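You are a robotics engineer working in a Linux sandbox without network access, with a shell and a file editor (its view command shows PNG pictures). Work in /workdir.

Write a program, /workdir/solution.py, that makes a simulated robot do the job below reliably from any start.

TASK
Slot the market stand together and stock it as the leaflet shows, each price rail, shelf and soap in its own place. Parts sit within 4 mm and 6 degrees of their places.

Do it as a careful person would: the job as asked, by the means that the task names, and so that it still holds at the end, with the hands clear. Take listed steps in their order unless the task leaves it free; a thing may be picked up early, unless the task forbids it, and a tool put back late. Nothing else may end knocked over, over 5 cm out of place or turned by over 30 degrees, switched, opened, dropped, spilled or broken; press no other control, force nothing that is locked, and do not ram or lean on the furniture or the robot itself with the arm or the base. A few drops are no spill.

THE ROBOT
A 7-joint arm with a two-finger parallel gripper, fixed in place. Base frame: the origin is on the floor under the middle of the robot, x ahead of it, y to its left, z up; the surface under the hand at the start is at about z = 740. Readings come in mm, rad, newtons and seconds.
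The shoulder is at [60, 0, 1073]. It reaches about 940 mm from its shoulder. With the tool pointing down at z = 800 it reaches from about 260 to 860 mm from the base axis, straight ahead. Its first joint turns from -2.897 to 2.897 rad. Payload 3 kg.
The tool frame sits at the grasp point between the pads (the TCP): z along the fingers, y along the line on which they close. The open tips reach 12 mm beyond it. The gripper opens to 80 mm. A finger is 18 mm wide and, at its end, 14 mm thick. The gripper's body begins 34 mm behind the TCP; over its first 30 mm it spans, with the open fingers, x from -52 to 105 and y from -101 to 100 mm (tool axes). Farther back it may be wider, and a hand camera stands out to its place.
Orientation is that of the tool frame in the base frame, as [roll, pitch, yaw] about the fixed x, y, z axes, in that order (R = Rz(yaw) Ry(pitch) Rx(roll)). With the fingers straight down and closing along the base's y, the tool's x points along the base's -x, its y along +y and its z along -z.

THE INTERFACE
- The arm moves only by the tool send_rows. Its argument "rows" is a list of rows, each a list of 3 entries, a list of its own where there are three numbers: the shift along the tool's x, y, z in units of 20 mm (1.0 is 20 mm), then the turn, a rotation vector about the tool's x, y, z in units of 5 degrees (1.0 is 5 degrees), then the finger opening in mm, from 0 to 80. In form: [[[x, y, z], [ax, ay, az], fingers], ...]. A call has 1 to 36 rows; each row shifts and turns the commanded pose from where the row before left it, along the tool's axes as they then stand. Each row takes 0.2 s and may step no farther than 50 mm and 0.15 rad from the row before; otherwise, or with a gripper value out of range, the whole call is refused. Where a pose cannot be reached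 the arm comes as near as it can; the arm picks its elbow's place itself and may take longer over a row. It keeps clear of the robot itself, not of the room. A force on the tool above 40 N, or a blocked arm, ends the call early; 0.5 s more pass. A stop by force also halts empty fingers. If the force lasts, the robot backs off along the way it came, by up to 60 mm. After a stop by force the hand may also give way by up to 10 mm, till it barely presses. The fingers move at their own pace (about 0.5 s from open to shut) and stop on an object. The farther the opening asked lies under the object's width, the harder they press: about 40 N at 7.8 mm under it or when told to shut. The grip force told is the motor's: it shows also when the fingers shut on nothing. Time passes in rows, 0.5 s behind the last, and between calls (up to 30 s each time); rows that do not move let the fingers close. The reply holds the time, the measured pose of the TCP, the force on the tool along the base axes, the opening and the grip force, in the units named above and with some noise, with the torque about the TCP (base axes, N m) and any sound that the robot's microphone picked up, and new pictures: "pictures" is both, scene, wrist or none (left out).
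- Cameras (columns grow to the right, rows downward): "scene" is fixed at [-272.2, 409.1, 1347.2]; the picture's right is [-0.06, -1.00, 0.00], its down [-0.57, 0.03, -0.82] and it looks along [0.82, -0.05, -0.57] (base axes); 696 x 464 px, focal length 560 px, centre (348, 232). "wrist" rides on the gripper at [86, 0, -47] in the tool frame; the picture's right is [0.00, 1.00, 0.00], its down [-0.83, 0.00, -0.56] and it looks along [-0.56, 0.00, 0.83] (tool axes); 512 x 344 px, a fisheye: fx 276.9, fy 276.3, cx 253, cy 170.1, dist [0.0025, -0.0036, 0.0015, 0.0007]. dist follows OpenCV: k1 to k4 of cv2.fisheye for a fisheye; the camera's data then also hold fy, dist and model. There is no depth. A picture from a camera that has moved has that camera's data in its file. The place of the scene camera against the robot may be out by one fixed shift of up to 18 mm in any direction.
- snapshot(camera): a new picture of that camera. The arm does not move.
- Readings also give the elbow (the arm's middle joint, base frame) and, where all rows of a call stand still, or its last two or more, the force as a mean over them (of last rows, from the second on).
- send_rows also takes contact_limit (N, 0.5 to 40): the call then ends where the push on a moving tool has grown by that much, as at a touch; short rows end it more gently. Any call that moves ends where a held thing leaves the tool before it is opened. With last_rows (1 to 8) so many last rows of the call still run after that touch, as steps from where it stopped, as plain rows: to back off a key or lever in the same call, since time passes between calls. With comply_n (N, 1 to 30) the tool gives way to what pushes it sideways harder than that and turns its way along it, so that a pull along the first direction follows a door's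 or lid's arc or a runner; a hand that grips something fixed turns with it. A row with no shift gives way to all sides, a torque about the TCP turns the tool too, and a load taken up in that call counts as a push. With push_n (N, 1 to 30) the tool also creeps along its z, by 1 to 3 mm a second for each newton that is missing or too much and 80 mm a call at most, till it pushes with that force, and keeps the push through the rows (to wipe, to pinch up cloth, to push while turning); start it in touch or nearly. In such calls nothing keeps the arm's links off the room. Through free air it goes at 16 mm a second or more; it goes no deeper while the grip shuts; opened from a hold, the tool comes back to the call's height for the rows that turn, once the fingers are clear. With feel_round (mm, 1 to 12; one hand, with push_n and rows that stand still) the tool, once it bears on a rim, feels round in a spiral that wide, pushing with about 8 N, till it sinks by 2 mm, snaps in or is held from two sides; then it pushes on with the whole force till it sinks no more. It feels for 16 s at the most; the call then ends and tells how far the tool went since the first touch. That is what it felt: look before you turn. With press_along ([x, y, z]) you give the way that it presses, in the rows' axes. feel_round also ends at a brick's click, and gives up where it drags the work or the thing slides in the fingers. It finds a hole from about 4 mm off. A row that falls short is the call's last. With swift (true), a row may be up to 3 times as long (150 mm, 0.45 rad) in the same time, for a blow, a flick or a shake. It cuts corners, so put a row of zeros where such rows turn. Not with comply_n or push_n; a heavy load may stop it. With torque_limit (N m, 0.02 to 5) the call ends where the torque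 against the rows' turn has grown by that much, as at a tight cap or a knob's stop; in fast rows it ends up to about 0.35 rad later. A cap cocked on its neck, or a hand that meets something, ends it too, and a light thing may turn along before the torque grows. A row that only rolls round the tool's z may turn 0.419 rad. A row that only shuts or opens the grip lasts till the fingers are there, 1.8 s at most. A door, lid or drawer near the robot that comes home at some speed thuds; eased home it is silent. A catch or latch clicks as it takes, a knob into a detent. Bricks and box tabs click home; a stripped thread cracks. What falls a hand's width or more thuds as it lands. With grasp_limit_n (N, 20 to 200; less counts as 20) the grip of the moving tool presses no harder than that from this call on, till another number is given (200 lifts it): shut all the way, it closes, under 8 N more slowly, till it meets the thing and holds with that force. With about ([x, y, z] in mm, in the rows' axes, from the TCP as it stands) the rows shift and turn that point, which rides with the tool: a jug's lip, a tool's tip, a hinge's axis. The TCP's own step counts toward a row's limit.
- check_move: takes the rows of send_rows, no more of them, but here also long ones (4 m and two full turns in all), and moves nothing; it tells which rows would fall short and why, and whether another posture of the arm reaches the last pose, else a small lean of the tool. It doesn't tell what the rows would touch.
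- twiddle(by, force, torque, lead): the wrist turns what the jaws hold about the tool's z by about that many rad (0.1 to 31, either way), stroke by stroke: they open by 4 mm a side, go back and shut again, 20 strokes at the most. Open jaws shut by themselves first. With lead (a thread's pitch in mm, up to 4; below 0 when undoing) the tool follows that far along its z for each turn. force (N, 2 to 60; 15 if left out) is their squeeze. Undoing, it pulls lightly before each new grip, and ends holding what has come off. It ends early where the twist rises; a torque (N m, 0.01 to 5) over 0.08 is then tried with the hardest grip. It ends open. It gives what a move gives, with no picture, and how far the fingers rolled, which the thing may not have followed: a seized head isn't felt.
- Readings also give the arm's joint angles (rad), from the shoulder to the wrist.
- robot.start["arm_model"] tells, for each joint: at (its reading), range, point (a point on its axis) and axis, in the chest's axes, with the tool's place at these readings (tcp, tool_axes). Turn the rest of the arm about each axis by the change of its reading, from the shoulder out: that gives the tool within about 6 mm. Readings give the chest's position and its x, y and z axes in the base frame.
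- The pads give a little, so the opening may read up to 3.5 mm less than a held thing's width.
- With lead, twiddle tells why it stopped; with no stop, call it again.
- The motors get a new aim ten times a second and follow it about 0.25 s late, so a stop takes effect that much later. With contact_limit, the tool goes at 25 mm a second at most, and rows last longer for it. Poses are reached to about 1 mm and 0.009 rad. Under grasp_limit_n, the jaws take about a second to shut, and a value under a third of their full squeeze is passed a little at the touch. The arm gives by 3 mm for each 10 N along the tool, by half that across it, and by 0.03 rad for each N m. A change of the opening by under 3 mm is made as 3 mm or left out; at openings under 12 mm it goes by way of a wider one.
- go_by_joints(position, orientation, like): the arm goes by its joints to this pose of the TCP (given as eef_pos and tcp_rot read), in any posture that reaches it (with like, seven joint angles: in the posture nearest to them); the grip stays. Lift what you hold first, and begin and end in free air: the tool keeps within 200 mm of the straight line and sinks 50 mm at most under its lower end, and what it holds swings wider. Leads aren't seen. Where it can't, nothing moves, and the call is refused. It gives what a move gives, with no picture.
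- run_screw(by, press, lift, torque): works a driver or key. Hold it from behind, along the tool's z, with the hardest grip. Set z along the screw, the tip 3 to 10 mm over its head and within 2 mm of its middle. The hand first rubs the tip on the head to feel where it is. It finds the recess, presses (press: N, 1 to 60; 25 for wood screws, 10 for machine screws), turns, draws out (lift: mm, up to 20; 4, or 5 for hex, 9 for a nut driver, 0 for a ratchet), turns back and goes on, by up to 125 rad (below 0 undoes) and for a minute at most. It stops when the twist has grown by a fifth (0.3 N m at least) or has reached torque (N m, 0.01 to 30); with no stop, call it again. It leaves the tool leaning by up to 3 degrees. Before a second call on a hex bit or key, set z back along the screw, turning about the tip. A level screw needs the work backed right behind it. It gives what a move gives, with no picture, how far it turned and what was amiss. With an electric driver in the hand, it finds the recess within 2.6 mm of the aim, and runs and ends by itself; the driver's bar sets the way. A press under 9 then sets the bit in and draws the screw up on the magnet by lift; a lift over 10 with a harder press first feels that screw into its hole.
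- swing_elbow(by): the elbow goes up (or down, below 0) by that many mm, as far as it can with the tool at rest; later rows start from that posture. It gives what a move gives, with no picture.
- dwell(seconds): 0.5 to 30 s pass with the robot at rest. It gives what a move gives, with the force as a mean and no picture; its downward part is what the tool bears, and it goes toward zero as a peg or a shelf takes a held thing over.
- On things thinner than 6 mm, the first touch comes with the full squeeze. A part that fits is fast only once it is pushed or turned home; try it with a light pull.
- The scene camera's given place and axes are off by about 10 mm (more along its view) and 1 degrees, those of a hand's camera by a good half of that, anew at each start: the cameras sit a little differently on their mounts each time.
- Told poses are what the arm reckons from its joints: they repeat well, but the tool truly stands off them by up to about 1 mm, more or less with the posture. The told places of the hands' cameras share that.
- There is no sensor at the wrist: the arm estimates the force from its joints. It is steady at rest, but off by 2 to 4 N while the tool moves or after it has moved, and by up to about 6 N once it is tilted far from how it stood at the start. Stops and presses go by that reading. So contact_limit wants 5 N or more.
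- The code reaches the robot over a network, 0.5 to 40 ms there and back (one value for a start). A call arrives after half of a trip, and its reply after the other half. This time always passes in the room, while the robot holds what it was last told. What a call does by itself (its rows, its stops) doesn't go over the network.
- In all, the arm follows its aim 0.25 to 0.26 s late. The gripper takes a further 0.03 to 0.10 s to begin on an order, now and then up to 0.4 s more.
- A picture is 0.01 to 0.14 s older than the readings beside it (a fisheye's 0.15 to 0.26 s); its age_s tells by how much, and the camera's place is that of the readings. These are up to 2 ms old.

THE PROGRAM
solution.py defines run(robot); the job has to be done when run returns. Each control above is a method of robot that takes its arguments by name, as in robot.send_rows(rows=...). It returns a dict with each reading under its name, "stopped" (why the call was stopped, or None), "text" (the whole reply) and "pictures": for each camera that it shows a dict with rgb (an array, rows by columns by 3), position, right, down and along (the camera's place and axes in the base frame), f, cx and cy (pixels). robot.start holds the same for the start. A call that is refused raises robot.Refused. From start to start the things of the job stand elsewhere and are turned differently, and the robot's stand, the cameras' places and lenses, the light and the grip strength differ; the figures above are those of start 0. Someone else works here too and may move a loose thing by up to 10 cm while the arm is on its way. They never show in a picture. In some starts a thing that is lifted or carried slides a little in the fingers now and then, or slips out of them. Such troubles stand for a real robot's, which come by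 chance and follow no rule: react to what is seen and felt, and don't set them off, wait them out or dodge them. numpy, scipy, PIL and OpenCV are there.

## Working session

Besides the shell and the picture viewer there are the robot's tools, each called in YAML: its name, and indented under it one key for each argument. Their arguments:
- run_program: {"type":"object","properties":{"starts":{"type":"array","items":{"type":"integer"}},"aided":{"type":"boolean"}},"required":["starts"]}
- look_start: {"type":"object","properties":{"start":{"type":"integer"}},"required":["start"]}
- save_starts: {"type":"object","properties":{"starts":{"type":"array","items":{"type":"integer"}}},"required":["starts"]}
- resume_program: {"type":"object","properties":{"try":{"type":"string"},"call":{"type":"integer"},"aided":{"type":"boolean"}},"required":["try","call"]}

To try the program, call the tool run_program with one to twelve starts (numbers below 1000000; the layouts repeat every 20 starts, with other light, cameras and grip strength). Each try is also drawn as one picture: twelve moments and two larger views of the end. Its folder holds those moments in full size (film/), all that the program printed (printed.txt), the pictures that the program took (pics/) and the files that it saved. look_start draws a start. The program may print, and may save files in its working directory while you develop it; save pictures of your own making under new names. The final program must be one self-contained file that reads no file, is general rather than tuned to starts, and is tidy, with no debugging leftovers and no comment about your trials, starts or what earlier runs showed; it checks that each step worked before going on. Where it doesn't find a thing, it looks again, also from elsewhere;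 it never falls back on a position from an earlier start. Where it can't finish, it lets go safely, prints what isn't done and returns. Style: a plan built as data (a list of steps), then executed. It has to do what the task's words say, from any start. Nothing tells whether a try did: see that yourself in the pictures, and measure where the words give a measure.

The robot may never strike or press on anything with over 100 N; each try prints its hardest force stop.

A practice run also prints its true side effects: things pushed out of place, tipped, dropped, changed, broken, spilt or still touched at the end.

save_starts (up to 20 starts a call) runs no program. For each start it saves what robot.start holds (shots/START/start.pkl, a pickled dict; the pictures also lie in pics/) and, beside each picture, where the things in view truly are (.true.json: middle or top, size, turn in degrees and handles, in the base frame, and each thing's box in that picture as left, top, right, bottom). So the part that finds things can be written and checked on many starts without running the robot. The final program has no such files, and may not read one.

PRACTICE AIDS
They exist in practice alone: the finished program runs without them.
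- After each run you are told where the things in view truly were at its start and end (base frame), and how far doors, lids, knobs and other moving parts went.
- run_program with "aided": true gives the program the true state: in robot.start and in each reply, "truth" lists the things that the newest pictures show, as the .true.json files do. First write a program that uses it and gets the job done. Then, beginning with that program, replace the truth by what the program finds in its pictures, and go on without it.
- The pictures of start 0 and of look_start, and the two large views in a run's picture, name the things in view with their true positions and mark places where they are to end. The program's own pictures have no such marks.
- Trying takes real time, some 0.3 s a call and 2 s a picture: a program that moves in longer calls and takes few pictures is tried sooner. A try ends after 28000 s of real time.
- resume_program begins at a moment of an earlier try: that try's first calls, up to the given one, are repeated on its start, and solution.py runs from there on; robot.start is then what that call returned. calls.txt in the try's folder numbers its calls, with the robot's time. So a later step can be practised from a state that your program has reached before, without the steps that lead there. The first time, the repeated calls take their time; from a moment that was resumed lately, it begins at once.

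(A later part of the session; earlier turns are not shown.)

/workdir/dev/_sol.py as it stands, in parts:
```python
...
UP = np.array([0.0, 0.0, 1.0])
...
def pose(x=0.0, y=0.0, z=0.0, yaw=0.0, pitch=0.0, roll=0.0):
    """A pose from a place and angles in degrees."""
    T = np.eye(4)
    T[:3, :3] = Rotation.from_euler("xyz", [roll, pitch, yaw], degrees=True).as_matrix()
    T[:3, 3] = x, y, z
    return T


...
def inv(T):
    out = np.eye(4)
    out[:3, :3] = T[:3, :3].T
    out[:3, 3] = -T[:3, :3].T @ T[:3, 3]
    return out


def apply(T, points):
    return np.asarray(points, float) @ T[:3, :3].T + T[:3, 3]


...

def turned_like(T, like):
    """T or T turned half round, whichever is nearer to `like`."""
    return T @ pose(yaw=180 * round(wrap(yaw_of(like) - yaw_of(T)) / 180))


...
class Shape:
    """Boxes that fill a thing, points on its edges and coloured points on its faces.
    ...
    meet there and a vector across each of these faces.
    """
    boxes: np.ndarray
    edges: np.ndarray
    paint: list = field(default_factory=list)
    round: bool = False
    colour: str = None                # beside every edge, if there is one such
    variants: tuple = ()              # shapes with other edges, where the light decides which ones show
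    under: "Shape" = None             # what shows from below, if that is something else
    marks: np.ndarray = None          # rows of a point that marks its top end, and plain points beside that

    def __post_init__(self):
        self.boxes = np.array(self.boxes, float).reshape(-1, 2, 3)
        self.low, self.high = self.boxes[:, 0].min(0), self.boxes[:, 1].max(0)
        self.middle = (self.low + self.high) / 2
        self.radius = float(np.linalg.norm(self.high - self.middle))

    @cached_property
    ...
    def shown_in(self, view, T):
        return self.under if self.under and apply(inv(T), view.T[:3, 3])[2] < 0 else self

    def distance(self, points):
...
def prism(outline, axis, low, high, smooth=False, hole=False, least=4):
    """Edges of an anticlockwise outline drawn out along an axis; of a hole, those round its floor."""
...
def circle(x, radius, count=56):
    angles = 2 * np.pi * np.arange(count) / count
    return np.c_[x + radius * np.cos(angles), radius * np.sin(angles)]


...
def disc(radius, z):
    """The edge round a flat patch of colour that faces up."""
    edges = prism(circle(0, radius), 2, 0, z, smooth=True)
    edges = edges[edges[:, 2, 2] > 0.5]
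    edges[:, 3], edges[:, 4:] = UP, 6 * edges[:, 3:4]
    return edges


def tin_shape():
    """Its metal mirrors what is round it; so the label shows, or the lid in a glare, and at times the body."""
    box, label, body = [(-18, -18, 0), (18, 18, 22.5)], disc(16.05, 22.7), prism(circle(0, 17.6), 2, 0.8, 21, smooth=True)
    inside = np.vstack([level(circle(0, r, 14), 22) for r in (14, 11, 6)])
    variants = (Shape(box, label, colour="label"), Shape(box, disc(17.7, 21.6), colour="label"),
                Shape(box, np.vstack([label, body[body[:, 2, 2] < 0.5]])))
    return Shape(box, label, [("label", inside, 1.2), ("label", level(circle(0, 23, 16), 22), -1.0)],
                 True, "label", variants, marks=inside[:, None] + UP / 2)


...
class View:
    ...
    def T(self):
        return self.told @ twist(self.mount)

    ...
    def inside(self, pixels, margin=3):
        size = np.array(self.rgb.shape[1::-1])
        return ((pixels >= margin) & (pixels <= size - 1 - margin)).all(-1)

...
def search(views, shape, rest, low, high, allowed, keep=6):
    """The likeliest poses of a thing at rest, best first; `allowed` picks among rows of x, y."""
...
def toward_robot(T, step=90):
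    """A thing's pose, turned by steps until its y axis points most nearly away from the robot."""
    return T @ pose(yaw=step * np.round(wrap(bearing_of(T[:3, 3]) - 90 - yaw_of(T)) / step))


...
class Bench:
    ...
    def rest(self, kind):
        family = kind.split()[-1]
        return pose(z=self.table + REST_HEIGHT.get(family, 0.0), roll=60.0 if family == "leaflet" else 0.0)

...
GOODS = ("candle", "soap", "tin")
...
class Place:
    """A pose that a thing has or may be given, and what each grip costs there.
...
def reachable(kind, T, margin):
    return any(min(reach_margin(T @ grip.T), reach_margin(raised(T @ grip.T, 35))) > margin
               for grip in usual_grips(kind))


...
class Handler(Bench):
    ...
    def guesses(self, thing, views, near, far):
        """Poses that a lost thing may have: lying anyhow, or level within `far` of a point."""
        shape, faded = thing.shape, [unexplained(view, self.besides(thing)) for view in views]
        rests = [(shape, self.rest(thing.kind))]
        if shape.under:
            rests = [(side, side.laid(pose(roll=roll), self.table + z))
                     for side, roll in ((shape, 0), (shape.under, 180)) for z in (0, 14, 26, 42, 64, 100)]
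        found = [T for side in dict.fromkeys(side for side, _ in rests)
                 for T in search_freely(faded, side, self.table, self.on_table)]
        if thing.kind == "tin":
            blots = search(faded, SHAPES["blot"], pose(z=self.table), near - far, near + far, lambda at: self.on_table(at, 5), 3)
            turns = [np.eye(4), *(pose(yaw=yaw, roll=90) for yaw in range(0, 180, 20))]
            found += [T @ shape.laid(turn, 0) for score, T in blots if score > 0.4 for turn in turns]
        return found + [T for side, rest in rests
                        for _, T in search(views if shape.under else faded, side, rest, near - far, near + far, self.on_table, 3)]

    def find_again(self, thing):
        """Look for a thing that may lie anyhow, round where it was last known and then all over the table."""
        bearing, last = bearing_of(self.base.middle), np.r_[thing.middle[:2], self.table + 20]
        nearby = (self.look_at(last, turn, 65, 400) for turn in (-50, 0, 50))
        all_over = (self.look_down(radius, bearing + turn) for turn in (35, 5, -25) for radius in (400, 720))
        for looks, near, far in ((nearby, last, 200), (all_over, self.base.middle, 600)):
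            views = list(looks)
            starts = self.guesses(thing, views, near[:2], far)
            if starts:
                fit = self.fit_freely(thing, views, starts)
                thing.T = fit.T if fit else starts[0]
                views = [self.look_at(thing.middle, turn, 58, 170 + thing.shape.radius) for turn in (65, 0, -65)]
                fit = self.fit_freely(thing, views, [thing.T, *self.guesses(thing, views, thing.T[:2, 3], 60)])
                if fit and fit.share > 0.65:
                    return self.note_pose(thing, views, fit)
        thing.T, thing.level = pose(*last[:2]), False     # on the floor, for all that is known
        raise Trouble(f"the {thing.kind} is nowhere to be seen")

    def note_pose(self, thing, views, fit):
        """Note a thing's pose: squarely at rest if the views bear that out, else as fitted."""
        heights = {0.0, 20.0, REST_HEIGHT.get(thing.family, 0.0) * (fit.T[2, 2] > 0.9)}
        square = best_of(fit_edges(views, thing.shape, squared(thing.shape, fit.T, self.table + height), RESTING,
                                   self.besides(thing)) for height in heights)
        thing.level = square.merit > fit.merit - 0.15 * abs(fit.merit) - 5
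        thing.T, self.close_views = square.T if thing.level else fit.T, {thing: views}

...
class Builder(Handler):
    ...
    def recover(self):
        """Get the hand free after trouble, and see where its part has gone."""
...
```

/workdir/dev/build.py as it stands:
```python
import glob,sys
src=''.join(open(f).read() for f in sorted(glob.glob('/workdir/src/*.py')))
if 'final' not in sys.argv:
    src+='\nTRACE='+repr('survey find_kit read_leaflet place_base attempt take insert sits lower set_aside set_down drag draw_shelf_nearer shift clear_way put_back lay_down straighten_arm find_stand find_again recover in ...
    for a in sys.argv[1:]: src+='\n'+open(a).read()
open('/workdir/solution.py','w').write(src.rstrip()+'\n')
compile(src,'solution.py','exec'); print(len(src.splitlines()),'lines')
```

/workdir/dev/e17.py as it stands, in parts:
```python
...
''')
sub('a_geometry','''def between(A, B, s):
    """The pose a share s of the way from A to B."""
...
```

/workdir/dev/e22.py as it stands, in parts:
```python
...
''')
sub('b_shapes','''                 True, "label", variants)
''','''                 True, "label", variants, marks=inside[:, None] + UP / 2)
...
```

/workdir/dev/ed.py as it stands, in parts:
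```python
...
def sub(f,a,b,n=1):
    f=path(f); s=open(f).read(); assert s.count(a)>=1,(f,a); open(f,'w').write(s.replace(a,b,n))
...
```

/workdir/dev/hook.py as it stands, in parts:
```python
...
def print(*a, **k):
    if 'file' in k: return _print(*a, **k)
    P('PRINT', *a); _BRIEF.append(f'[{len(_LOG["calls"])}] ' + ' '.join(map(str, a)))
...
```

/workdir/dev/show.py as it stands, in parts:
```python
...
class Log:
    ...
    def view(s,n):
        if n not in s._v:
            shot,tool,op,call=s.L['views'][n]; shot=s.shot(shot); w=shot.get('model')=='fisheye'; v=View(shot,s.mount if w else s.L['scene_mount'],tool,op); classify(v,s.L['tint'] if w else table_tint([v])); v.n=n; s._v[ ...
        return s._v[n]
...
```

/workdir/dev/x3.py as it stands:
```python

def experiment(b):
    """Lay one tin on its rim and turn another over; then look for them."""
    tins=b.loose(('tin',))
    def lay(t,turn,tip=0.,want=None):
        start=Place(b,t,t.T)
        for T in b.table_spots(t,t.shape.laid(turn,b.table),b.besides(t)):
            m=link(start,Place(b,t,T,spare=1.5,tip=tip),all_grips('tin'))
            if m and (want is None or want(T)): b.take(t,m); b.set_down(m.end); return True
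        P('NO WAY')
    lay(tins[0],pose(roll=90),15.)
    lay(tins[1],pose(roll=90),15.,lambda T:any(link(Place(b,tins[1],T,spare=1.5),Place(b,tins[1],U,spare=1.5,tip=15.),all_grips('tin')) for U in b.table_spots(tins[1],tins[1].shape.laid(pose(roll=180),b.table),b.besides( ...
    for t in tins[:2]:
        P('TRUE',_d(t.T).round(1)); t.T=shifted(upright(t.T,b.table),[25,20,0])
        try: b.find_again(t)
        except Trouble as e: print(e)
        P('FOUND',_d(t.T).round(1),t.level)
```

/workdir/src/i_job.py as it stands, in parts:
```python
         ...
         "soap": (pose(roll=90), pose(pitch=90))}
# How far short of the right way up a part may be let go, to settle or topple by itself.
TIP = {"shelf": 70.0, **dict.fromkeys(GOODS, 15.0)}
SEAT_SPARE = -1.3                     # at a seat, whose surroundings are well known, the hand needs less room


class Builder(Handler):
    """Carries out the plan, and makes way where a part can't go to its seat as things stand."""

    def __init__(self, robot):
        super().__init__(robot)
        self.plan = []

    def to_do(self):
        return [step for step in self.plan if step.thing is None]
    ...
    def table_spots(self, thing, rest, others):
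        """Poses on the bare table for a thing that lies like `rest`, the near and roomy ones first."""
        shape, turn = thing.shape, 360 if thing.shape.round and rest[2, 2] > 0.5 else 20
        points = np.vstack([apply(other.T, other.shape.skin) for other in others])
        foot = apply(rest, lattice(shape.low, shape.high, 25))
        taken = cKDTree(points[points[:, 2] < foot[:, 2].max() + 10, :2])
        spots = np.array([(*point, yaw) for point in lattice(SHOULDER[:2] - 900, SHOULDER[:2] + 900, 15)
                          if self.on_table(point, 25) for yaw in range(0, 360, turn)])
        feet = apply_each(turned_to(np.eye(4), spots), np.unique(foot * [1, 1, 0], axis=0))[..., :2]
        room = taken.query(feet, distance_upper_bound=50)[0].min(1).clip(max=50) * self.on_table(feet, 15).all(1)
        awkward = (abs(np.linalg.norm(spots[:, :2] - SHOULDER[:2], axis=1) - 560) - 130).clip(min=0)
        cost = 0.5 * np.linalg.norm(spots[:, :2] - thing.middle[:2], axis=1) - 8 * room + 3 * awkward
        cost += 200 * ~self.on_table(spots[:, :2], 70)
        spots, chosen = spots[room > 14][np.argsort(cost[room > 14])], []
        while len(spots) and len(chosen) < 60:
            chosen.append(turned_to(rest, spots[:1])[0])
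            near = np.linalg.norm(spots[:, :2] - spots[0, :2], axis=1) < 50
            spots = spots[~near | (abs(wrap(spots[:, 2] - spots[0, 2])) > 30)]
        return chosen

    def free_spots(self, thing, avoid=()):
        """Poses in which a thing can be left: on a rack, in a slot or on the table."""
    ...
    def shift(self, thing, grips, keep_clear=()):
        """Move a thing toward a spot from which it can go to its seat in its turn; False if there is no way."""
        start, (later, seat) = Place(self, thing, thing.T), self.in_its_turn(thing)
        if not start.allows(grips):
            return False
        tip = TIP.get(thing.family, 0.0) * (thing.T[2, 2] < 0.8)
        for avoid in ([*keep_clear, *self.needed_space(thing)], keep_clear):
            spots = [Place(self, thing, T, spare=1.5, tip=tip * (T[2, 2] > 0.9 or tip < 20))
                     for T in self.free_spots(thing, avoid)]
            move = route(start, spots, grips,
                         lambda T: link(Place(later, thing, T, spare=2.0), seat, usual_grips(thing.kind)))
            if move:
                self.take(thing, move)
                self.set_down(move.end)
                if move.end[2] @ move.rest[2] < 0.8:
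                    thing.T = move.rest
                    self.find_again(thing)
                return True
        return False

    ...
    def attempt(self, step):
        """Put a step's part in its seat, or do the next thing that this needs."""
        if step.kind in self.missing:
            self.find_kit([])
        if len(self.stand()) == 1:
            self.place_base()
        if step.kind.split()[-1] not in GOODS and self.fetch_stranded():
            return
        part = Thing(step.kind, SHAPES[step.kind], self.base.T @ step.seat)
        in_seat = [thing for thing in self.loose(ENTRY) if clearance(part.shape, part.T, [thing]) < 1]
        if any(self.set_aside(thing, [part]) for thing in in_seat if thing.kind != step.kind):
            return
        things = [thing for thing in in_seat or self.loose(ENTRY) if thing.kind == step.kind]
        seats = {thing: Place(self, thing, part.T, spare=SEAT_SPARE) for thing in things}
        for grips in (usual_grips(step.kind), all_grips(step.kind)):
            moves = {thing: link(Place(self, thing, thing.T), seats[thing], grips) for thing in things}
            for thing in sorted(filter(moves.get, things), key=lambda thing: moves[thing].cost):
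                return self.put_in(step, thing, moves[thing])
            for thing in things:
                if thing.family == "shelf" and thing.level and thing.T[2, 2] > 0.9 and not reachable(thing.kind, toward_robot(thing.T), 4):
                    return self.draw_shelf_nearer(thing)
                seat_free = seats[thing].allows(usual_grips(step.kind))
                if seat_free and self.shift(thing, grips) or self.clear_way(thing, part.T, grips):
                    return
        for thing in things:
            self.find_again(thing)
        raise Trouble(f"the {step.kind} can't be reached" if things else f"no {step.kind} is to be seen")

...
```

```bash
cd /workdir/dev; cat ed.py; cat > e23.py <<'EOF'
from ed import *
sub('b_shapes','''        return self.under if self.under and apply(inv(T), view.T[:3, 3])[2] < 0 else self
''','''        lying = self.round and abs(T[2, 2]) < 0.5
        return self.under if self.under and (lying or apply(inv(T), view.T[:3, 3])[2] < 0) else self
''')
sub('b_shapes','''    under: "Shape" = None             # what shows from below, if that is something else
''','''    under: "Shape" = None             # what shows from below or when it lies on its rim, if that is something else
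''')
sub('b_shapes','''    box, label, body = [(-18, -18, 0), (18, 18, 22.5)], disc(16.05, 22.7), prism(circle(0, 17.6), 2, 0.8, 21, smooth=True)
''','''    box, label = [(-18, -18, 0), (18, 18, 22.5)], disc(16.05, 22.7)
    body = prism(circle(0, 17.6), 2, 0.8, 21.1, smooth=True)
''')
sub('b_shapes','''                 True, "label", variants, marks=inside[:, None] + UP / 2)
''','''                 True, "label", variants, Shape(box, np.vstack([label, body])), inside[:, None] + UP / 2)
''')
sub('h_hand','''        rests = [(shape, self.rest(thing.kind))]
        if shape.under:
''','''        rests, shelf = [(shape, self.rest(thing.kind))], thing.family == "shelf"
        if shelf:
''')
sub('h_hand','search(views if shape.under else faded,','search(views if shelf else faded,')
EOF
python e23.py; python - <<'EOF'
import re
s=open('x3.py').read()
s=s.replace("    lay(tins[0],pose(roll=90),15.)\n","    lay0=lay\n    def lay(*a):\n        try: return lay0(*a)\n        except Trouble as e: print('LAY',e); b.recover()\n    lay(tins[0],pose(roll=90),15.)\n")
open('x3.py','w').write(s)
EOF
cd ..; python dev/build.py dev/resume.py dev/x3.py; cat dev/hook.py
```

```text
def path(f): return '/workdir/'+(f if '.' in f else f'src/{f}.py')
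def sub(f,a,b,n=1):
    f=path(f); s=open(f).read(); assert s.count(a)>=1,(f,a); open(f,'w').write(s.replace(a,b,n))
def cut(f,a,b,new):
    """replace from the start of a up to (not including) b; b None = end of file"""
    f=path(f); s=open(f).read(); i=s.index(a); j=len(s) if b is None else s.index(b,i+1); open(f,'w').write(s[:i]+new+s[j:])
2328 lines


# ======== dev hook (not in the final program)
import pickle, time, traceback, functools, io, warnings; warnings.filterwarnings('ignore', 'Gimbal')
np.set_printoptions(precision=2, suppress=True, linewidth=200)
_LOG = {'views': [], 'fits': [], 'calls': []}
_OUT = io.StringIO(); _B = [None]; _DEPTH = [0]; _BRIEF = []
def P(*a):
    t = _B[0].arm.reading.get('time_s', 0) if _B[0] else 0
    print(f'[{len(_LOG["calls"])} {t:.0f}s]' + ' ' * _DEPTH[0], *a, file=_OUT)
def _d(T): return np.r_[T[:3, 3], Rotation.from_matrix(T[:3, :3]).as_euler('xyz', degrees=True)]
def _short(a):
    if isinstance(a, (Thing, Step)): return a.kind
    if isinstance(a, Move): return f'{a.cost:.1f} {_short(a.grip)} {_short(a.start)}->{_short(a.end)}'
    if isinstance(a, (list, tuple)) and len(a) and isinstance(a[0], Grip): return f'{len(a)} grips'
    if isinstance(a, Grip): return 'grip' + str(_d(a.T @ DOWN).round())
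    if isinstance(a, np.ndarray) and a.shape == (4, 4): return str(_d(a).round(1))
    if isinstance(a, View): return f'v{a.n}'
    if isinstance(a, (list, tuple)): return '[' + ','.join(_short(x) for x in a[:8]) + ']'
    return str(a)
def _trace(cls, name):
    f = getattr(cls, name)
    @functools.wraps(f)
    def g(self, *a, **k):
        name != 'hover' and P(name, *map(_short, a)); _DEPTH[0] += 1
        try: r = f(self, *a, **k)
        finally: _DEPTH[0] -= 1
        if r is not None: P(' ->', name, _short(r))
        return r
    setattr(cls, name, g)
for _n in TRACE:
    if hasattr(Builder, _n): _trace(Builder, _n)
_fit = fit_widely
def fit_widely(views, shape, T, sigma, span, others=(), about=None):
    r = _fit(views, shape, T, sigma, span, others, about)
    if _B[0].plan or len(shape.boxes) == 1 and not shape.paint:
        name = next((n for n, s in SHAPES.items() if s is shape), 'stand')
        hand = np.allclose(views[0].tool, np.eye(4))
        piv = pivot_of(shape, T) if about is None else about; D = inv(piv) @ r.T @ inv(T) @ piv
        P(f'fit#{len(_LOG["fits"])}', name, 'HELD' if hand else '', _short(views), f'share {r.share:.2f} n {r.count} moved', _d(D).round(1))
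        _LOG['fits'].append(dict(name=name, views=[v.n for v in views], hand=hand, T0=T, T=r.T, sigma=sigma, span=span, k=dict(about=about), share=r.share, D=_d(D),
                                 shape=(shape.boxes, shape.edges.astype(np.float32)) if name == 'stand' else None, others=[(o.kind, o.T.copy(), o.shape.boxes) for o in others]))
    return r
_SHOTS = open('shots.pkl', 'wb')
def _keep(shot):
    at = _SHOTS.tell(); pickle.dump(dict(shot), _SHOTS); _SHOTS.flush(); return {'at': at, 'model': shot.get('model')}
_scene = Bench.scene
def _scene2(self, shot=None):
    v = _scene(self, shot); v.n = len(_LOG['views']); _LOG['views'].append((_keep(shot or self.robot.shot), v.tool, v.opening, len(_LOG['calls']))); return v
Bench.scene = _scene2
_round = Arm.feel_round
def _round2(self):
    t0 = self.tool; s0 = self.reading['time_s']; _round(self)
    P('ROUND', (self.tool - t0)[:3, 3].round(1), 'rot', round(turn_between(self.tool, t0), 1), f"{self.reading['time_s'] - s0:.0f}s", str(self.reading['stopped'])[17:70])
Arm.feel_round = _round2
_pic = Bench.picture
def _picture(self):
    v = _pic(self); v.n = len(_LOG['views']); _LOG['views'].append((_keep(self.robot.shot), v.tool, v.opening, len(_LOG['calls']))); return v
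Bench.picture = _picture
_feel = Arm.feel
def _feel2(self, goal, *a, **k):
    t0 = self.tool; r = _feel(self, goal, *a, **k)
    P('feel free' if r else 'feel TOUCH', 'end-goal', (self.tool[:3, 3] - goal[:3, 3]).round(1), 'F', self.reading['force']); return r
Arm.feel = _feel2
_grip = Arm.grip
def _grip2(self, *a, **k):
    r = _grip(self, *a, **k)
    if a[0] == 0: P('grip', a, '->', r, self.reading['finger_force'], 'F', self.reading['force'])
    return r
Arm.grip = _grip2
class _Proxy:
    def __init__(s, r): s.r = r; s.start = r.start; s.Refused = r.Refused
    def __getattr__(s, n):
        def call(**k):
            r = getattr(s.r, n)(**k)
            _LOG['calls'].append((n, k, {x: y for x, y in r.items() if x != 'pictures'}))
            if n == 'snapshot':
                s.shot = dict(r['pictures'][k['camera']])
            else:
                txt = r.get('text', '')
                if r.get('stopped') and 'contact_limit' not in k and 'feel_round' not in k or 'out of reach' in txt or 'sound' in txt.lower() or 'heard' in txt.lower():
                    P('!!', r.get('stopped'), '|', ' '.join(l for l in txt.splitlines() if any(w in l.lower() for w in ('reach', 'sound', 'heard', 'stop')))[:300])
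            return r
        return call
_init = Builder.__init__
def _init2(self, robot): _init(self, robot); _B[0] = self
Builder.__init__ = _init2
_print = print
def print(*a, **k):
    if 'file' in k: return _print(*a, **k)
    P('PRINT', *a); _BRIEF.append(f'[{len(_LOG["calls"])}] ' + ' '.join(map(str, a)))
_place = Builder.place_base
def _place2(self):
    _LOG.setdefault('survey', [(t.kind, t.T.copy(), t.seat, t.shape.boxes if t.kind == 'rack' else None) for t in self.things]); P('missing', self.missing); _place(self)
Builder.place_base = _place2
_run = run
def run(robot):
    t0 = time.time()
    try: _run(_Proxy(robot))
    except Exception:
        P(traceback.format_exc()); _BRIEF.append(traceback.format_exc()[-500:])
    b = _B[0]
    _LOG.update(scene_mount=b.scene_mount, mount=b.mount, tint=b.tint, table=b.table, things=[(t.kind, t.T, t.seat, t.shape.boxes if t.kind == 'rack' else None) for t in b.things], outline=b.outline and b.outline.points[b.outline.vertices], scene=robot.start['pictures'].get('scene'))
    pickle.dump(_LOG, open('log.pkl', 'wb')); open('trace.txt', 'w').write(_OUT.getvalue())
    _print('\n'.join(_BRIEF[:6] + _BRIEF[6:][-1:])[:700]); _print(f'done {sum(s.thing is not None for s in b.plan)}/17 calls {len(_LOG["calls"])} pics {len(_LOG["views"])} real {time.time() - t0:.0f}s cpu {time.process_time():.0f}s mem {__import__("resource").getrusage(0).ru_maxrss >> 10}')
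```

resume_program:
  try: "017_start60"
  call: 683

```text
start 60: the program ran to its end; ended at 1420 s after 253 calls; force stops 0; side effects: none; picture: runs/020_start60/film.png
truly, at the start (base frame, mm): stand base middle [605.0, 392.0, 750.0], turned -45.0 degrees; stepped side panel middle [782.0, 270.0, 839.0], turned -61.0 degrees; stepped side panel middle [808.0, 224.0, 839.0], turned -61.0 degrees; price rail middle [676.0, 65.0, 761.0], turned -51.0 degrees; price rail middle [701.0, 86.0, 761.0], turned -51.0 degrees; price rail middle [650.0, 44.0, 761.0], turned -51.0 degrees; arched sign middle [727.0, 107.0, 784.0], turned -51.0 degrees; tin shelf middle [412.0, 606.0, 758.0], turned -40.0 degrees; soap shelf middle [463.0, 668.0, 758.0], turned -40.0 degrees; candle shelf middle [361.0, 545.0, 758.0], turned -40.0 degrees; balm tin middle [222.0, 569.0, 751.0], turned -122.0 degrees; guest soap middle [513.0, 241.0, 763.0], turned 46.0 degrees; balm tin middle [288.0, 470.0, 751.0], turned -145.0 degrees; guest soap middle [321.0, 410.0, 763.0], turned -113.0 degrees; balm tin middle [402.0, 388.0, 751.0], turned 75.0 degrees; guest soap middle [437.0, 275.0, 763.0], turned 119.0 degrees
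truly, at the end (base frame, mm): stand base middle [608.0, 393.0, 750.0], turned -46.0 degrees; stepped side panel middle [541.0, 462.0, 840.0], turned -46.0 degrees; stepped side panel middle [674.0, 324.0, 840.0], turned -46.0 degrees; price rail middle [549.0, 336.0, 779.0], turned -46.0 degrees; price rail middle [587.0, 373.0, 819.0], turned -46.0 degrees; price rail middle [624.0, 409.0, 859.0], turned -46.0 degrees; arched sign middle [664.0, 447.0, 941.0], turned -46.0 degrees; tin shelf middle [560.0, 348.0, 800.0], turned -46.0 degrees; soap shelf middle [598.0, 385.0, 840.0], turned -46.0 degrees; candle shelf middle [636.0, 420.0, 880.0], turned -46.0 degrees; balm tin middle [560.0, 347.0, 811.0], turned 117.0 degrees; guest soap middle [557.0, 429.0, 863.0], turned -46.0 degrees; balm tin middle [518.0, 390.0, 811.0], turned 105.0 degrees; guest soap middle [599.0, 385.0, 863.0], turned 134.0 degrees; balm tin middle [601.0, 304.0, 811.0], turned -174.0 degrees; guest soap middle [640.0, 341.0, 863.0], turned 134.0 degrees
[58] LAY the tin has shifted in the fingers
done 17/17 calls 253 pics 51 real 495s cpu 70s mem 445
```

```bash
cd /workdir; cut -c1-190 runs/020_start60/trace.txt | head -150
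```

```text
[0 999s] take tin 22.4 grip[  0.   0.  20.   0.  52. 180.] [402.6 386.8 739.7  -0.   -0.  -29.9]->[ 405.7  392.8  757.2   -0.    75.  -170. ]
[0 999s]  straighten_arm
[5 1011s]  fit#0 tin  [v0] share 0.96 n 54 moved [ 0.8 -0.8 -0.1  0.   0.   0. ]
[8 1014s]  fit#1 tin  [v0,v1] share 0.98 n 110 moved [-0.1  0.4 -0.1  0.   0.   0.1]
[10 1017s]  feel free end-goal [-1.  -0.3  0. ] F [2.4, 0.7, 4.0]
[16 1023s]  grip (0, 25) -> 34.8 22.4 F [2.5, 0.9, 3.3]
[17 1025s] set_down [ 405.7  392.8  757.2   -0.    75.  -170. ]
[21 1033s]  fit#2 tin HELD [v2,v3] share 0.90 n 62 moved [-0.6 -0.5 -1.3 -0.   4.2 -0. ]
[22 1036s]  feel free end-goal [-0.6  0.4 -0.6] F [1.5, 0.8, 1.1]
[25 1037s]  fit#3 tin HELD [v4,v5] share 0.94 n 65 moved [ 0.   0.  -0.2 -0.   0.4 -0. ]
[25 1037s]  lower [ 405.7  392.8  757.2   -0.    75.  -170. ] 4.0
[30 1043s]   feel TOUCH end-goal [-0.9  0.8  3.1] F [1.4, 1.6, 2.0]
[30 1043s]   -> lower True
[35 1049s] take tin 27.1 grip[ 0.  0. 20.  0. 60.  0.] [288.8 467.9 740.    0.    0.  165. ]->[ 279.6  450.1  757.2    0.   -75.  -110. ]
[35 1049s]  straighten_arm
[42 1083s]  fit#4 tin  [v6] share 0.85 n 78 moved [-1.1  0.9 -0.   0.  -0.  -0.4]
[45 1086s]  fit#5 tin  [v6,v7] share 0.93 n 104 moved [-0.2 -0.5 -0.3 -0.  -0.   0.1]
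[47 1089s]  feel free end-goal [0.5 0.6 0.6] F [1.5, -0.6, 3.4]
[53 1095s]  grip (0, 25) -> 34.8 22.9 F [4.9, -0.3, 7.7]
[54 1097s] set_down [ 279.6  450.1  757.2    0.   -75.  -110. ]
[58 1103s]  fit#6 tin HELD [v8,v9] share 0.89 n 70 moved [-1.   0.1 -2.1 -0.  11.4 -0. ]
[58 1103s] PRINT LAY the tin has shifted in the fingers
[58 1103s] recover
[59 1106s]  put_back
[59 1106s]   set_down [289.5 469.  739.7   0.   -0.  179.7]
[63 1112s]    fit#7 tin HELD [v10,v11] share 1.00 n 33 moved [ 1.3 -0.1  1.4  0.  -0.6  0. ]
[64 1115s]    feel free end-goal [0.4 1.2 0.4] F [0.6, 0.5, 3.2]
[67 1116s]    fit#8 tin HELD [v12,v13] share 0.79 n 45 moved [ 0.1  0.1 -0.5  0.  -1.6  0. ]
[67 1116s]    lower [289.5 469.  739.7   0.   -0.  179.7] 4.0
[72 1122s]     feel TOUCH end-goal [-0.2  0.3  7. ] F [0.8, 0.4, 3.5]
[73 1139s]     ROUND [ 0.4 -0.6 -3.9] rot 1.1 17s 
[73 1139s]     -> lower True
[78 1145s] TRUE [405.3 392.8 757.8  10.  -90.    0. ]
[78 1145s] find_again tin
[90 1165s]  fit#9 tin  [v14,v15,v16] share 0.92 n 213 moved [ 0.1 -0.  -0.1  0.   3.4  0.1]
[90 1165s]  fit#10 tin  [v14,v15,v16] share 0.91 n 213 moved [-0.1  0.   0.1 -0.   4.2  0.2]
[90 1165s]  fit#11 tin  [v14,v15,v16] share 0.93 n 218 moved [ -0.    0.   -0.    0.  -10.1  -0. ]
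[99 1184s]  fit#12 tin  [v17,v18,v19] share 0.81 n 284 moved [ 0.   0.  -0.   0.   0.2 -0. ]
[99 1184s]  fit#13 tin  [v17,v18,v19] share 0.80 n 281 moved [-0.  -0.1 -0.  -0.2 -4.5 -0.3]
[99 1184s]  fit#14 tin  [v17,v18,v19] share 0.79 n 277 moved [-0.2 -0.1 -0.1 -1.1  5.  -2.6]
[99 1184s] FOUND [401.2 392.3 757.5  88.3   6.6 -80. ] False
[99 1184s] TRUE [290.3 468.3 739.7   0.    0.   70.7]
[99 1184s] find_again tin
[108 1202s]  fit#15 tin  [v20,v21,v22] share 0.96 n 162 moved [-0.1 -0.   0.1 -0.3  0.5  0.1]
[108 1202s]  fit#16 tin  [v20,v21,v22] share 0.96 n 162 moved [ 0.1  0.1  0.   0.3 -0.6  0.1]
[108 1202s]  fit#17 tin  [v20,v21,v22] share 0.97 n 163 moved [-0.1  0.   0.1  0.1  0.6  0.2]
[117 1223s]  fit#18 tin  [v23,v24,v25] share 0.93 n 157 moved [ 0.   0.  -0.   0.1  0.   0.1]
[117 1223s]  fit#19 tin  [v23,v24,v25] share 0.95 n 159 moved [-0.   0.   0.   0.   0.1  0.1]
[117 1223s]  fit#20 tin  [v23,v24,v25] share 0.93 n 157 moved [ 0.  -0.   0.  -0.   0.   0.1]
[117 1223s] FOUND [ 289.4  467.5  740.1    0.    -0.  -113.5] True
[117 1223s] attempt tin
[117 1223s]  take tin 7.0 grip[  0.   0.  20.   0. -15.  90.] [289.4 467.5 740.1  -0.    0.   81.5]->[517.5 389.1 800.2   0.    0.  -46.5]
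[117 1223s]   straighten_arm
[122 1241s]   fit#21 tin  [v23,v24,v25,v26] share 0.89 n 200 moved [0.2 0.  0.4 0.  0.  0. ]
[125 1245s]   fit#22 tin  [v23,v24,v25,v26,v27] share 0.82 n 231 moved [-0.  -0.5 -0.4  0.   0.   0.1]
[127 1249s]   feel free end-goal [0.4 1.3 0.1] F [0.9, 0.7, 1.9]
[133 1254s]   grip (0, 25) -> 35.0 22.2 F [0.7, 2.2, 1.2]
[134 1256s]  insert tin [-60.  -65.   60.4   0.    0.    0. ]
[138 1264s]   fit#23 tin HELD [v28,v29] share 0.89 n 74 moved [-2.  -0.3  0.9 -0.1 -0.7  0. ]
[138 1264s]   fit#24 stand  [v28] share 0.95 n 1092 moved [-0.7  0.8  0.2 -0.   0.   0.1]
[139 1267s]   feel free end-goal [ 0.6 -0.2 -0.4] F [0.4, 1.2, 2.1]
[142 1268s]   fit#25 tin HELD [v30,v31] share 0.97 n 78 moved [ 0.2 -0.2 -0.2 -0.1 -0.   0. ]
[142 1268s]   fit#26 stand  [v30] share 0.90 n 640 moved [ 0.4 -0.1  0.2  0.  -0.  -0. ]
[142 1268s]   fit#27 stand  [v30] share 0.88 n 245 moved [-0.2 -0.1  0.2 -0.   0.  -0. ]
[142 1268s]   lower [517.5 389.8 800.4  -0.    0.  -46.5] 4.0
[147 1274s]    feel TOUCH end-goal [ 0.3 -0.1  3.2] F [-0.3, 0.1, 2.3]
[147 1274s]    -> lower True
[157 1285s]  fit#28 stand  [v32] share 0.88 n 1374 moved [ 0.4 -0.2  0.1 -0.1  0.  -0.1]
[157 1285s]  sits tin [v32]
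[157 1285s]   -> sits True
[157 1285s] attempt tin
[157 1285s]  take tin 7.5 grip[  0.   0.  20.   0. -15.  90.] [223.7 567.6 739.8   0.   -0.   74.8]->[558.9 345.7 800.2   0.    0.  -46.5]
[157 1285s]   straighten_arm
[162 1294s]   fit#29 tin  [v33] share 0.96 n 54 moved [ 1.  -0.7 -0.1 -0.   0.   0. ]
[165 1297s]   fit#30 tin  [v33,v34] share 0.95 n 106 moved [-0.1 -0.1  0.1  0.  -0.   0. ]
[167 1300s]   feel free end-goal [-0.2  0.2  0.1] F [-0.1, 0.8, 1.2]
[173 1306s]   grip (0, 25) -> 34.8 19.9 F [0.5, 0.6, 0.7]
[174 1308s]  insert tin [  0.  -65.   60.4   0.    0.    0. ]
[178 1316s]   fit#31 tin HELD [v35,v36] share 0.97 n 75 moved [-1.6 -0.8  0.4 -0.  -0.3  0. ]
[178 1316s]   fit#32 stand  [v35] share 0.91 n 1095 moved [-0.4  0.5  0.5 -0.1  0.   0.1]
[179 1319s]   feel free end-goal [ 0.7  0.1 -0.2] F [1.3, 0.6, 3.5]
[182 1320s]   fit#33 tin HELD [v37,v38] share 0.95 n 76 moved [-0.3  0.1  0.3 -0.  -1.1  0. ]
[182 1320s]   fit#34 stand  [v37] share 0.87 n 826 moved [-0.   0.1  0.5 -0.   0.1  0. ]
[182 1320s]   fit#35 stand  [v37] share 0.90 n 242 moved [-0.2  0.1  0.6 -0.   0.  -0. ]
[182 1320s]   lower [558.7 346.5 800.8  -0.    0.  -46.4] 4.0
[187 1327s]    feel TOUCH end-goal [ 0.2 -0.8  3.1] F [0.9, 0.3, 2.8]
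[187 1327s]    -> lower True
[197 1337s]  fit#36 stand  [v39] share 0.82 n 1148 moved [ 0.7 -0.1  0.5 -0.1  0.  -0.1]
[197 1337s]  sits tin [v39]
[197 1337s]   -> sits True
[197 1337s] attempt tin
[197 1337s]  shift tin 4 grips
[197 1337s]   -> shift False
[197 1337s]  clear_way tin [600.2 302.4 800.2   0.    0.  -46.5] 4 grips
[197 1337s]   -> clear_way False
[197 1337s]  take tin 41.3 grip[  0.   0.  20.   0. -60.   0.] [401.2 392.3 757.5  78.5  81.4 -91.1]->[600.2 302.4 800.2   0.    0.   88.5]
[197 1337s]   straighten_arm
[208 1357s]   fit#37 tin  [v40,v41,v42] share 0.82 n 220 moved [ 0.2 -0.1  0.8 -1.  -0.   0.4]
[211 1360s]   fit#38 tin  [v40,v41,v42,v43] share 0.76 n 268 moved [-0.   0.3 -0.1  1.2  0.4 -0.5]
[213 1364s]   feel free end-goal [ 0.2 -0.1 -0.6] F [0.9, 1.1, 1.0]
[219 1370s]   grip (0, 25) -> 35.0 19.8 F [2.0, 0.8, 1.0]
[220 1372s]  insert tin [ 60.  -65.   60.4   0.    0.  135. ]
[224 1380s]   fit#39 tin HELD [v44,v45] share 0.90 n 56 moved [-0.9 -0.4 -0.1  0.   1.5 -0. ]
[224 1380s]   fit#40 stand  [v44] share 0.77 n 706 moved [-0.9  0.3  0.4  0.1  0.1  0. ]
[225 1383s]   feel TOUCH end-goal [ 0.1 -1.3 19.1] F [0.8, -1.6, 4.2]
[229 1385s]   fit#41 tin HELD [v46,v47] share 0.98 n 60 moved [-0.4 -0.1  0.1 -0.   0.1  0. ]
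[229 1385s]   fit#42 stand  [v46] share 0.82 n 752 moved [0.1 0.3 0.4 0.  0.  0.1]
[229 1385s]   fit#43 stand  [v46] share 0.78 n 142 moved [-0.1 -0.4  0.4  0.1 -0.   0.1]
[229 1385s]   lower [599.9 303.4 800.6  -0.1  -0.   88.6] 4.0
[235 1393s]    feel TOUCH end-goal [0.8 0.1 3.9] F [0.7, -0.3, 3.9]
[235 1393s]    -> lower True
[245 1406s]  fit#44 stand  [v48] share 0.81 n 1174 moved [1.4 1.  0.5 0.  0.  0.5]
[245 1406s]  sits tin [v48]
[245 1406s]   -> sits True
[251 1414s] fit#45 stand  [v49,v50] share 0.82 n 2567 moved [ 0.3  0.1  0.7  0.1  0.  -0.1]
[251 1414s] sits panel [v49,v50]
[251 1414s]  -> sits True
[251 1414s] sits panel [v49,v50]
[251 1414s]  -> sits True
[251 1414s] sits tin rail [v49,v50]
[251 1414s]  -> sits True
[251 1414s] sits soap rail [v49,v50]
[251 1414s]  -> sits True
[251 1414s] sits candle rail [v49,v50]
[251 1414s]  -> sits True
[251 1414s] sits tin shelf [v49,v50]
[251 1414s]  -> sits True
[251 1414s] sits soap shelf [v49,v50]
[251 1414s]  -> sits True
[251 1414s] sits candle shelf [v49,v50]
[251 1414s]  -> sits True
[251 1414s] sits sign [v49,v50]
[251 1414s]  -> sits True
[251 1414s] sits candle [v49,v50]
[251 1414s]  -> sits True
[251 1414s] sits candle [v49,v50]
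[251 1414s]  -> sits True
[251 1414s] sits green soap [v49,v50]
[251 1414s]  -> sits True
[251 1414s] sits pink soap [v49,v50]
[251 1414s]  -> sits True
[251 1414s] sits blue soap [v49,v50]
[251 1414s]  -> sits True
[251 1414s] sits tin [v49,v50]
[251 1414s]  -> sits True
[251 1414s] sits tin [v49,v50]
[251 1414s]  -> sits True
[251 1414s] sits tin [v49,v50]
[251 1414s]  -> sits True
```

```bash
cd /workdir/dev; cat > e24.py <<'EOF'
from ed import *
sub('h_hand','if fit and fit.share > 0.65:','if fit and fit.share > 0.65 and fit.count > 70:')
sub('a_geometry','''def turned_like(T, like):''','''def right_way_up(T):
    return T[2, 2] > 0.85


def turned_like(T, like):''')
sub('i_job','''# How far short of the right way up a part may be let go, to settle or topple by itself.
TIP = {"shelf": 70.0, **dict.fromkeys(GOODS, 15.0)}
''','')
sub('i_job','''class Builder(Handler):''','''def tip_for(thing, T):
    """How many degrees short of the pose T a fallen part may be let go, to settle or topple by itself."""
    if right_way_up(thing.T):
        return 0.0
    return 70.0 * right_way_up(T) if thing.family == "shelf" else 15.0 * (thing.family in GOODS)


class Builder(Handler):''')
sub('i_job','''        tip = TIP.get(thing.family, 0.0) * (thing.T[2, 2] < 0.8)
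''','')
sub('i_job','''            spots = [Place(self, thing, T, spare=1.5, tip=tip * (T[2, 2] > 0.9 or tip < 20))
                     for T in self.free_spots(thing, avoid)]
''','''            spots = [Place(self, thing, T, spare=1.5, tip=tip_for(thing, T)) for T in self.free_spots(thing, avoid)]
''')
sub('i_job','''                if thing.family == "shelf" and thing.level and thing.T[2, 2] > 0.9 and not reachable(thing.kind, toward_robot(thing.T), 4):
''','''                flat = thing.family == "shelf" and thing.level and right_way_up(thing.T)
                if flat and not reachable(thing.kind, toward_robot(thing.T), 4):
''')
sub('i_job','thing.shape.round and rest[2, 2] > 0.5 else 20','thing.shape.round and right_way_up(rest) else 20')
sub('h_hand','(fit.T[2, 2] > 0.9)}','right_way_up(fit.T)}')
EOF
python e24.py; cd ..; tail -22 src/i_job.py; awk 'length>120{print FILENAME":"FNR": "$0}' src/*.py; python -m pyflakes --version; cat dev/build.py; cat dev/dry.py
```

```text
        if self.held and not self.arm.empty:
            self.lay_down()
        self.held, self.arm.least_opening = None, -np.inf
        self.arm.rise(60)
        self.travel(from_polar(450, to_polar(self.arm.tool)[1], TABLE + 380, 0, 0, 0))


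def run(robot):
    builder = Builder(robot)
    try:
        builder.plan = make_plan(*builder.read_leaflet(builder.survey()))
        builder.look_at_far_goods()
        builder.carry_out()
    except Trouble as trouble:
        print(f"Giving up: {trouble}")
    with suppress(Trouble):
        builder.withdraw()
    undone = [f"{step.kind} ({step.place})" for step in builder.to_do()]
    if builder.plan and not undone:
        print("The stand is built and stocked.")
    else:
        print("Not done:", ", ".join(undone) or "the whole stand")
src/b_shapes.py:254:     paint = [("known", np.vstack([level(circle(0, r, 8), 16) for r in (5, 11)]), -1.0), ("known", level(circle(0, 36, 16), 8), 1.0)]
src/c_camera.py:228:     best = best_of(fit_edges(views, shape, T, sigma, others, reaches, about) for reaches in ((6, 4, 3, 2, 2), (2, 2, 2)))
src/e_arm.py:136:             self.reading = self.robot.go_by_joints(position=goal[:3, 3].tolist(), orientation=angles.tolist(), like=like)
src/f_bench.py:12: RACKS = {"pair": block(90, 200, 20), "rail": block(240, 30, 12), "sign": block(240, 30, 12), "shelf": block(124, 80, 13)}
src/f_bench.py:51:                      if self.hand_room(from_polar(*within_reach(np.r_[polar[:2], z, polar[3:]])), floor) >= need), heights[-1])
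src/f_bench.py:60:         z = np.array([a[2], *(self.clear_height(polar, need, floor) for polar, need in zip(way[1:-1], needs[1:])), b[2]])
src/f_bench.py:64:         path = [from_polar(*within_reach(polar)) for ends in zip(corners, corners[1:]) for polar in polar_steps(*ends, 33)[1:]]
src/g_grips.py:59:         grips = [Grip(hand_pose((side * x, 0, z - depth), 90 + 90 * side, lean), 6, 18, lean / 10 + SHALLOW * (not depth))
src/g_grips.py:65:         return [Grip(hand_pose((0, y, POCKET_FLOOR + FINGER_TIP + 1.2), heading), wall, opening) for heading in (0, 180)]
src/g_grips.py:98:             if shape.round or clearance(hand_shape(opening), T, part) > -1 and clearance(hand_shape(100), T, part) > 2.5:
src/h_hand.py:90:         fits = filter(possible, (fit_edges(views, shape, T, sigma, others) for start in starts for T in flips(shape, start)))
src/h_hand.py:106:             blots = search(faded, SHAPES["blot"], pose(z=self.table), near - far, near + far, lambda at: self.on_table(at, 5), 3)
src/h_hand.py:110:                         for _, T in search(views if shelf else faded, side, rest, near - far, near + far, self.on_table, 3)]
src/i_job.py:43:                                   for other in (part, *self.loose(ENTRY)) if other.kind == step.kind and other is not thing
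src/i_job.py:75:             spots += [rack.T @ shape.laid(pose(roll=roll), rack.shape.high[2] + 1) for roll in (0, 180) for rack in inner_first]
src/i_job.py:159:             blocked = sum(not Place(self, Thing(step.kind, SHAPES[step.kind], T), T @ step.seat, *self.loose(), spare=SEAT_SPARE)
src/i_job.py:234:         self.arm.feel(raised(self.arm.tool, self.table - self.held.shape.lowest(self.arm.tool @ self.hold) - 5), 4.0, 6.0)
src/i_job.py:266:                     self.check(self.plan, [self.look_at(self.base.middle + 90 * UP, turn, 55, 330) for turn in (-25, 25)])
import glob,sys
src=''.join(open(f).read() for f in sorted(glob.glob('/workdir/src/*.py')))
if 'final' not in sys.argv:
    src+='\nTRACE='+repr('survey find_kit read_leaflet place_base attempt take insert sits lower set_aside set_down drag draw_shelf_nearer shift clear_way put_back lay_down straighten_arm find_stand find_again recover inspect press_home right_up'.split())+'\n'+open('/workdir/dev/hook.py').read()
    for a in sys.argv[1:]: src+='\n'+open(a).read()
open('/workdir/solution.py','w').write(src.rstrip()+'\n')
compile(src,'solution.py','exec'); print(len(src.splitlines()),'lines')
"""Dry run of the planner on the surveyed state of logged runs: python dry.py RUN..."""
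from state import *
import time
def dry(b,verbose=False):
    log=[]
    def take(thing,move):
        thing.T=move.start
        if thing.level and b.in_slot(thing.shape,thing.T): b.slots.append(upright(thing.T,b.table+RACK_FLOOR)@pose(yaw=90*(thing.kind=='panel')))
        b._t=thing; b._m=move
    def tag(m): 
        lean=np.degrees(np.arccos(-(m.start@m.grip.T)[2,2])); return f"{b._t.kind}({m.cost:.0f},L{lean:.0f},r{np.linalg.norm(m.start[:2,3]-SHOULDER[:2]):.0f})"
    def set_down(spot):
        b._t.T=b._m.rest; b._t.level=spot[2,2]>.99 or not b.in_slot(b._t.shape,spot); log.append('ASIDE '+tag(b._m)+str(desc(spot).round()))
    def insert(step,seat):
        log.append(b._t.kind[:1]+b._t.family[:2]+str(int(b._m.grip.T[2,3]))+("" if b._m.cost<28 and b._m.grip.least>0 else tag(b._m)))
    b.take=take; b.set_down=set_down; b.insert=insert; b.check=lambda *a:None; b.look_at=lambda *a:None
    b.measure=lambda *a:True; b.measure_stand=lambda *a:True; b.find_kit=lambda *a:None
    b.drag=lambda t,tip,o,d:log.append(f'DRAG {t.kind} {d}')
    for i in range(40):
        if not b.to_do(): break
        try: b.attempt(b.to_do()[0])
        except Trouble as e: log.append(f'FAIL {e}'); break
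    return log
if __name__=='__main__':
  for run in sys.argv[1:]:
    G=Log(run); b=rebuild(G,'survey'); b.missing=[]; t0=time.time()
    log=dry(b); print(run,f'{time.time()-t0:.0f}s left',len(b.to_do()),' | '.join(log),flush=True)
python3.13: No module named pyflakes
```

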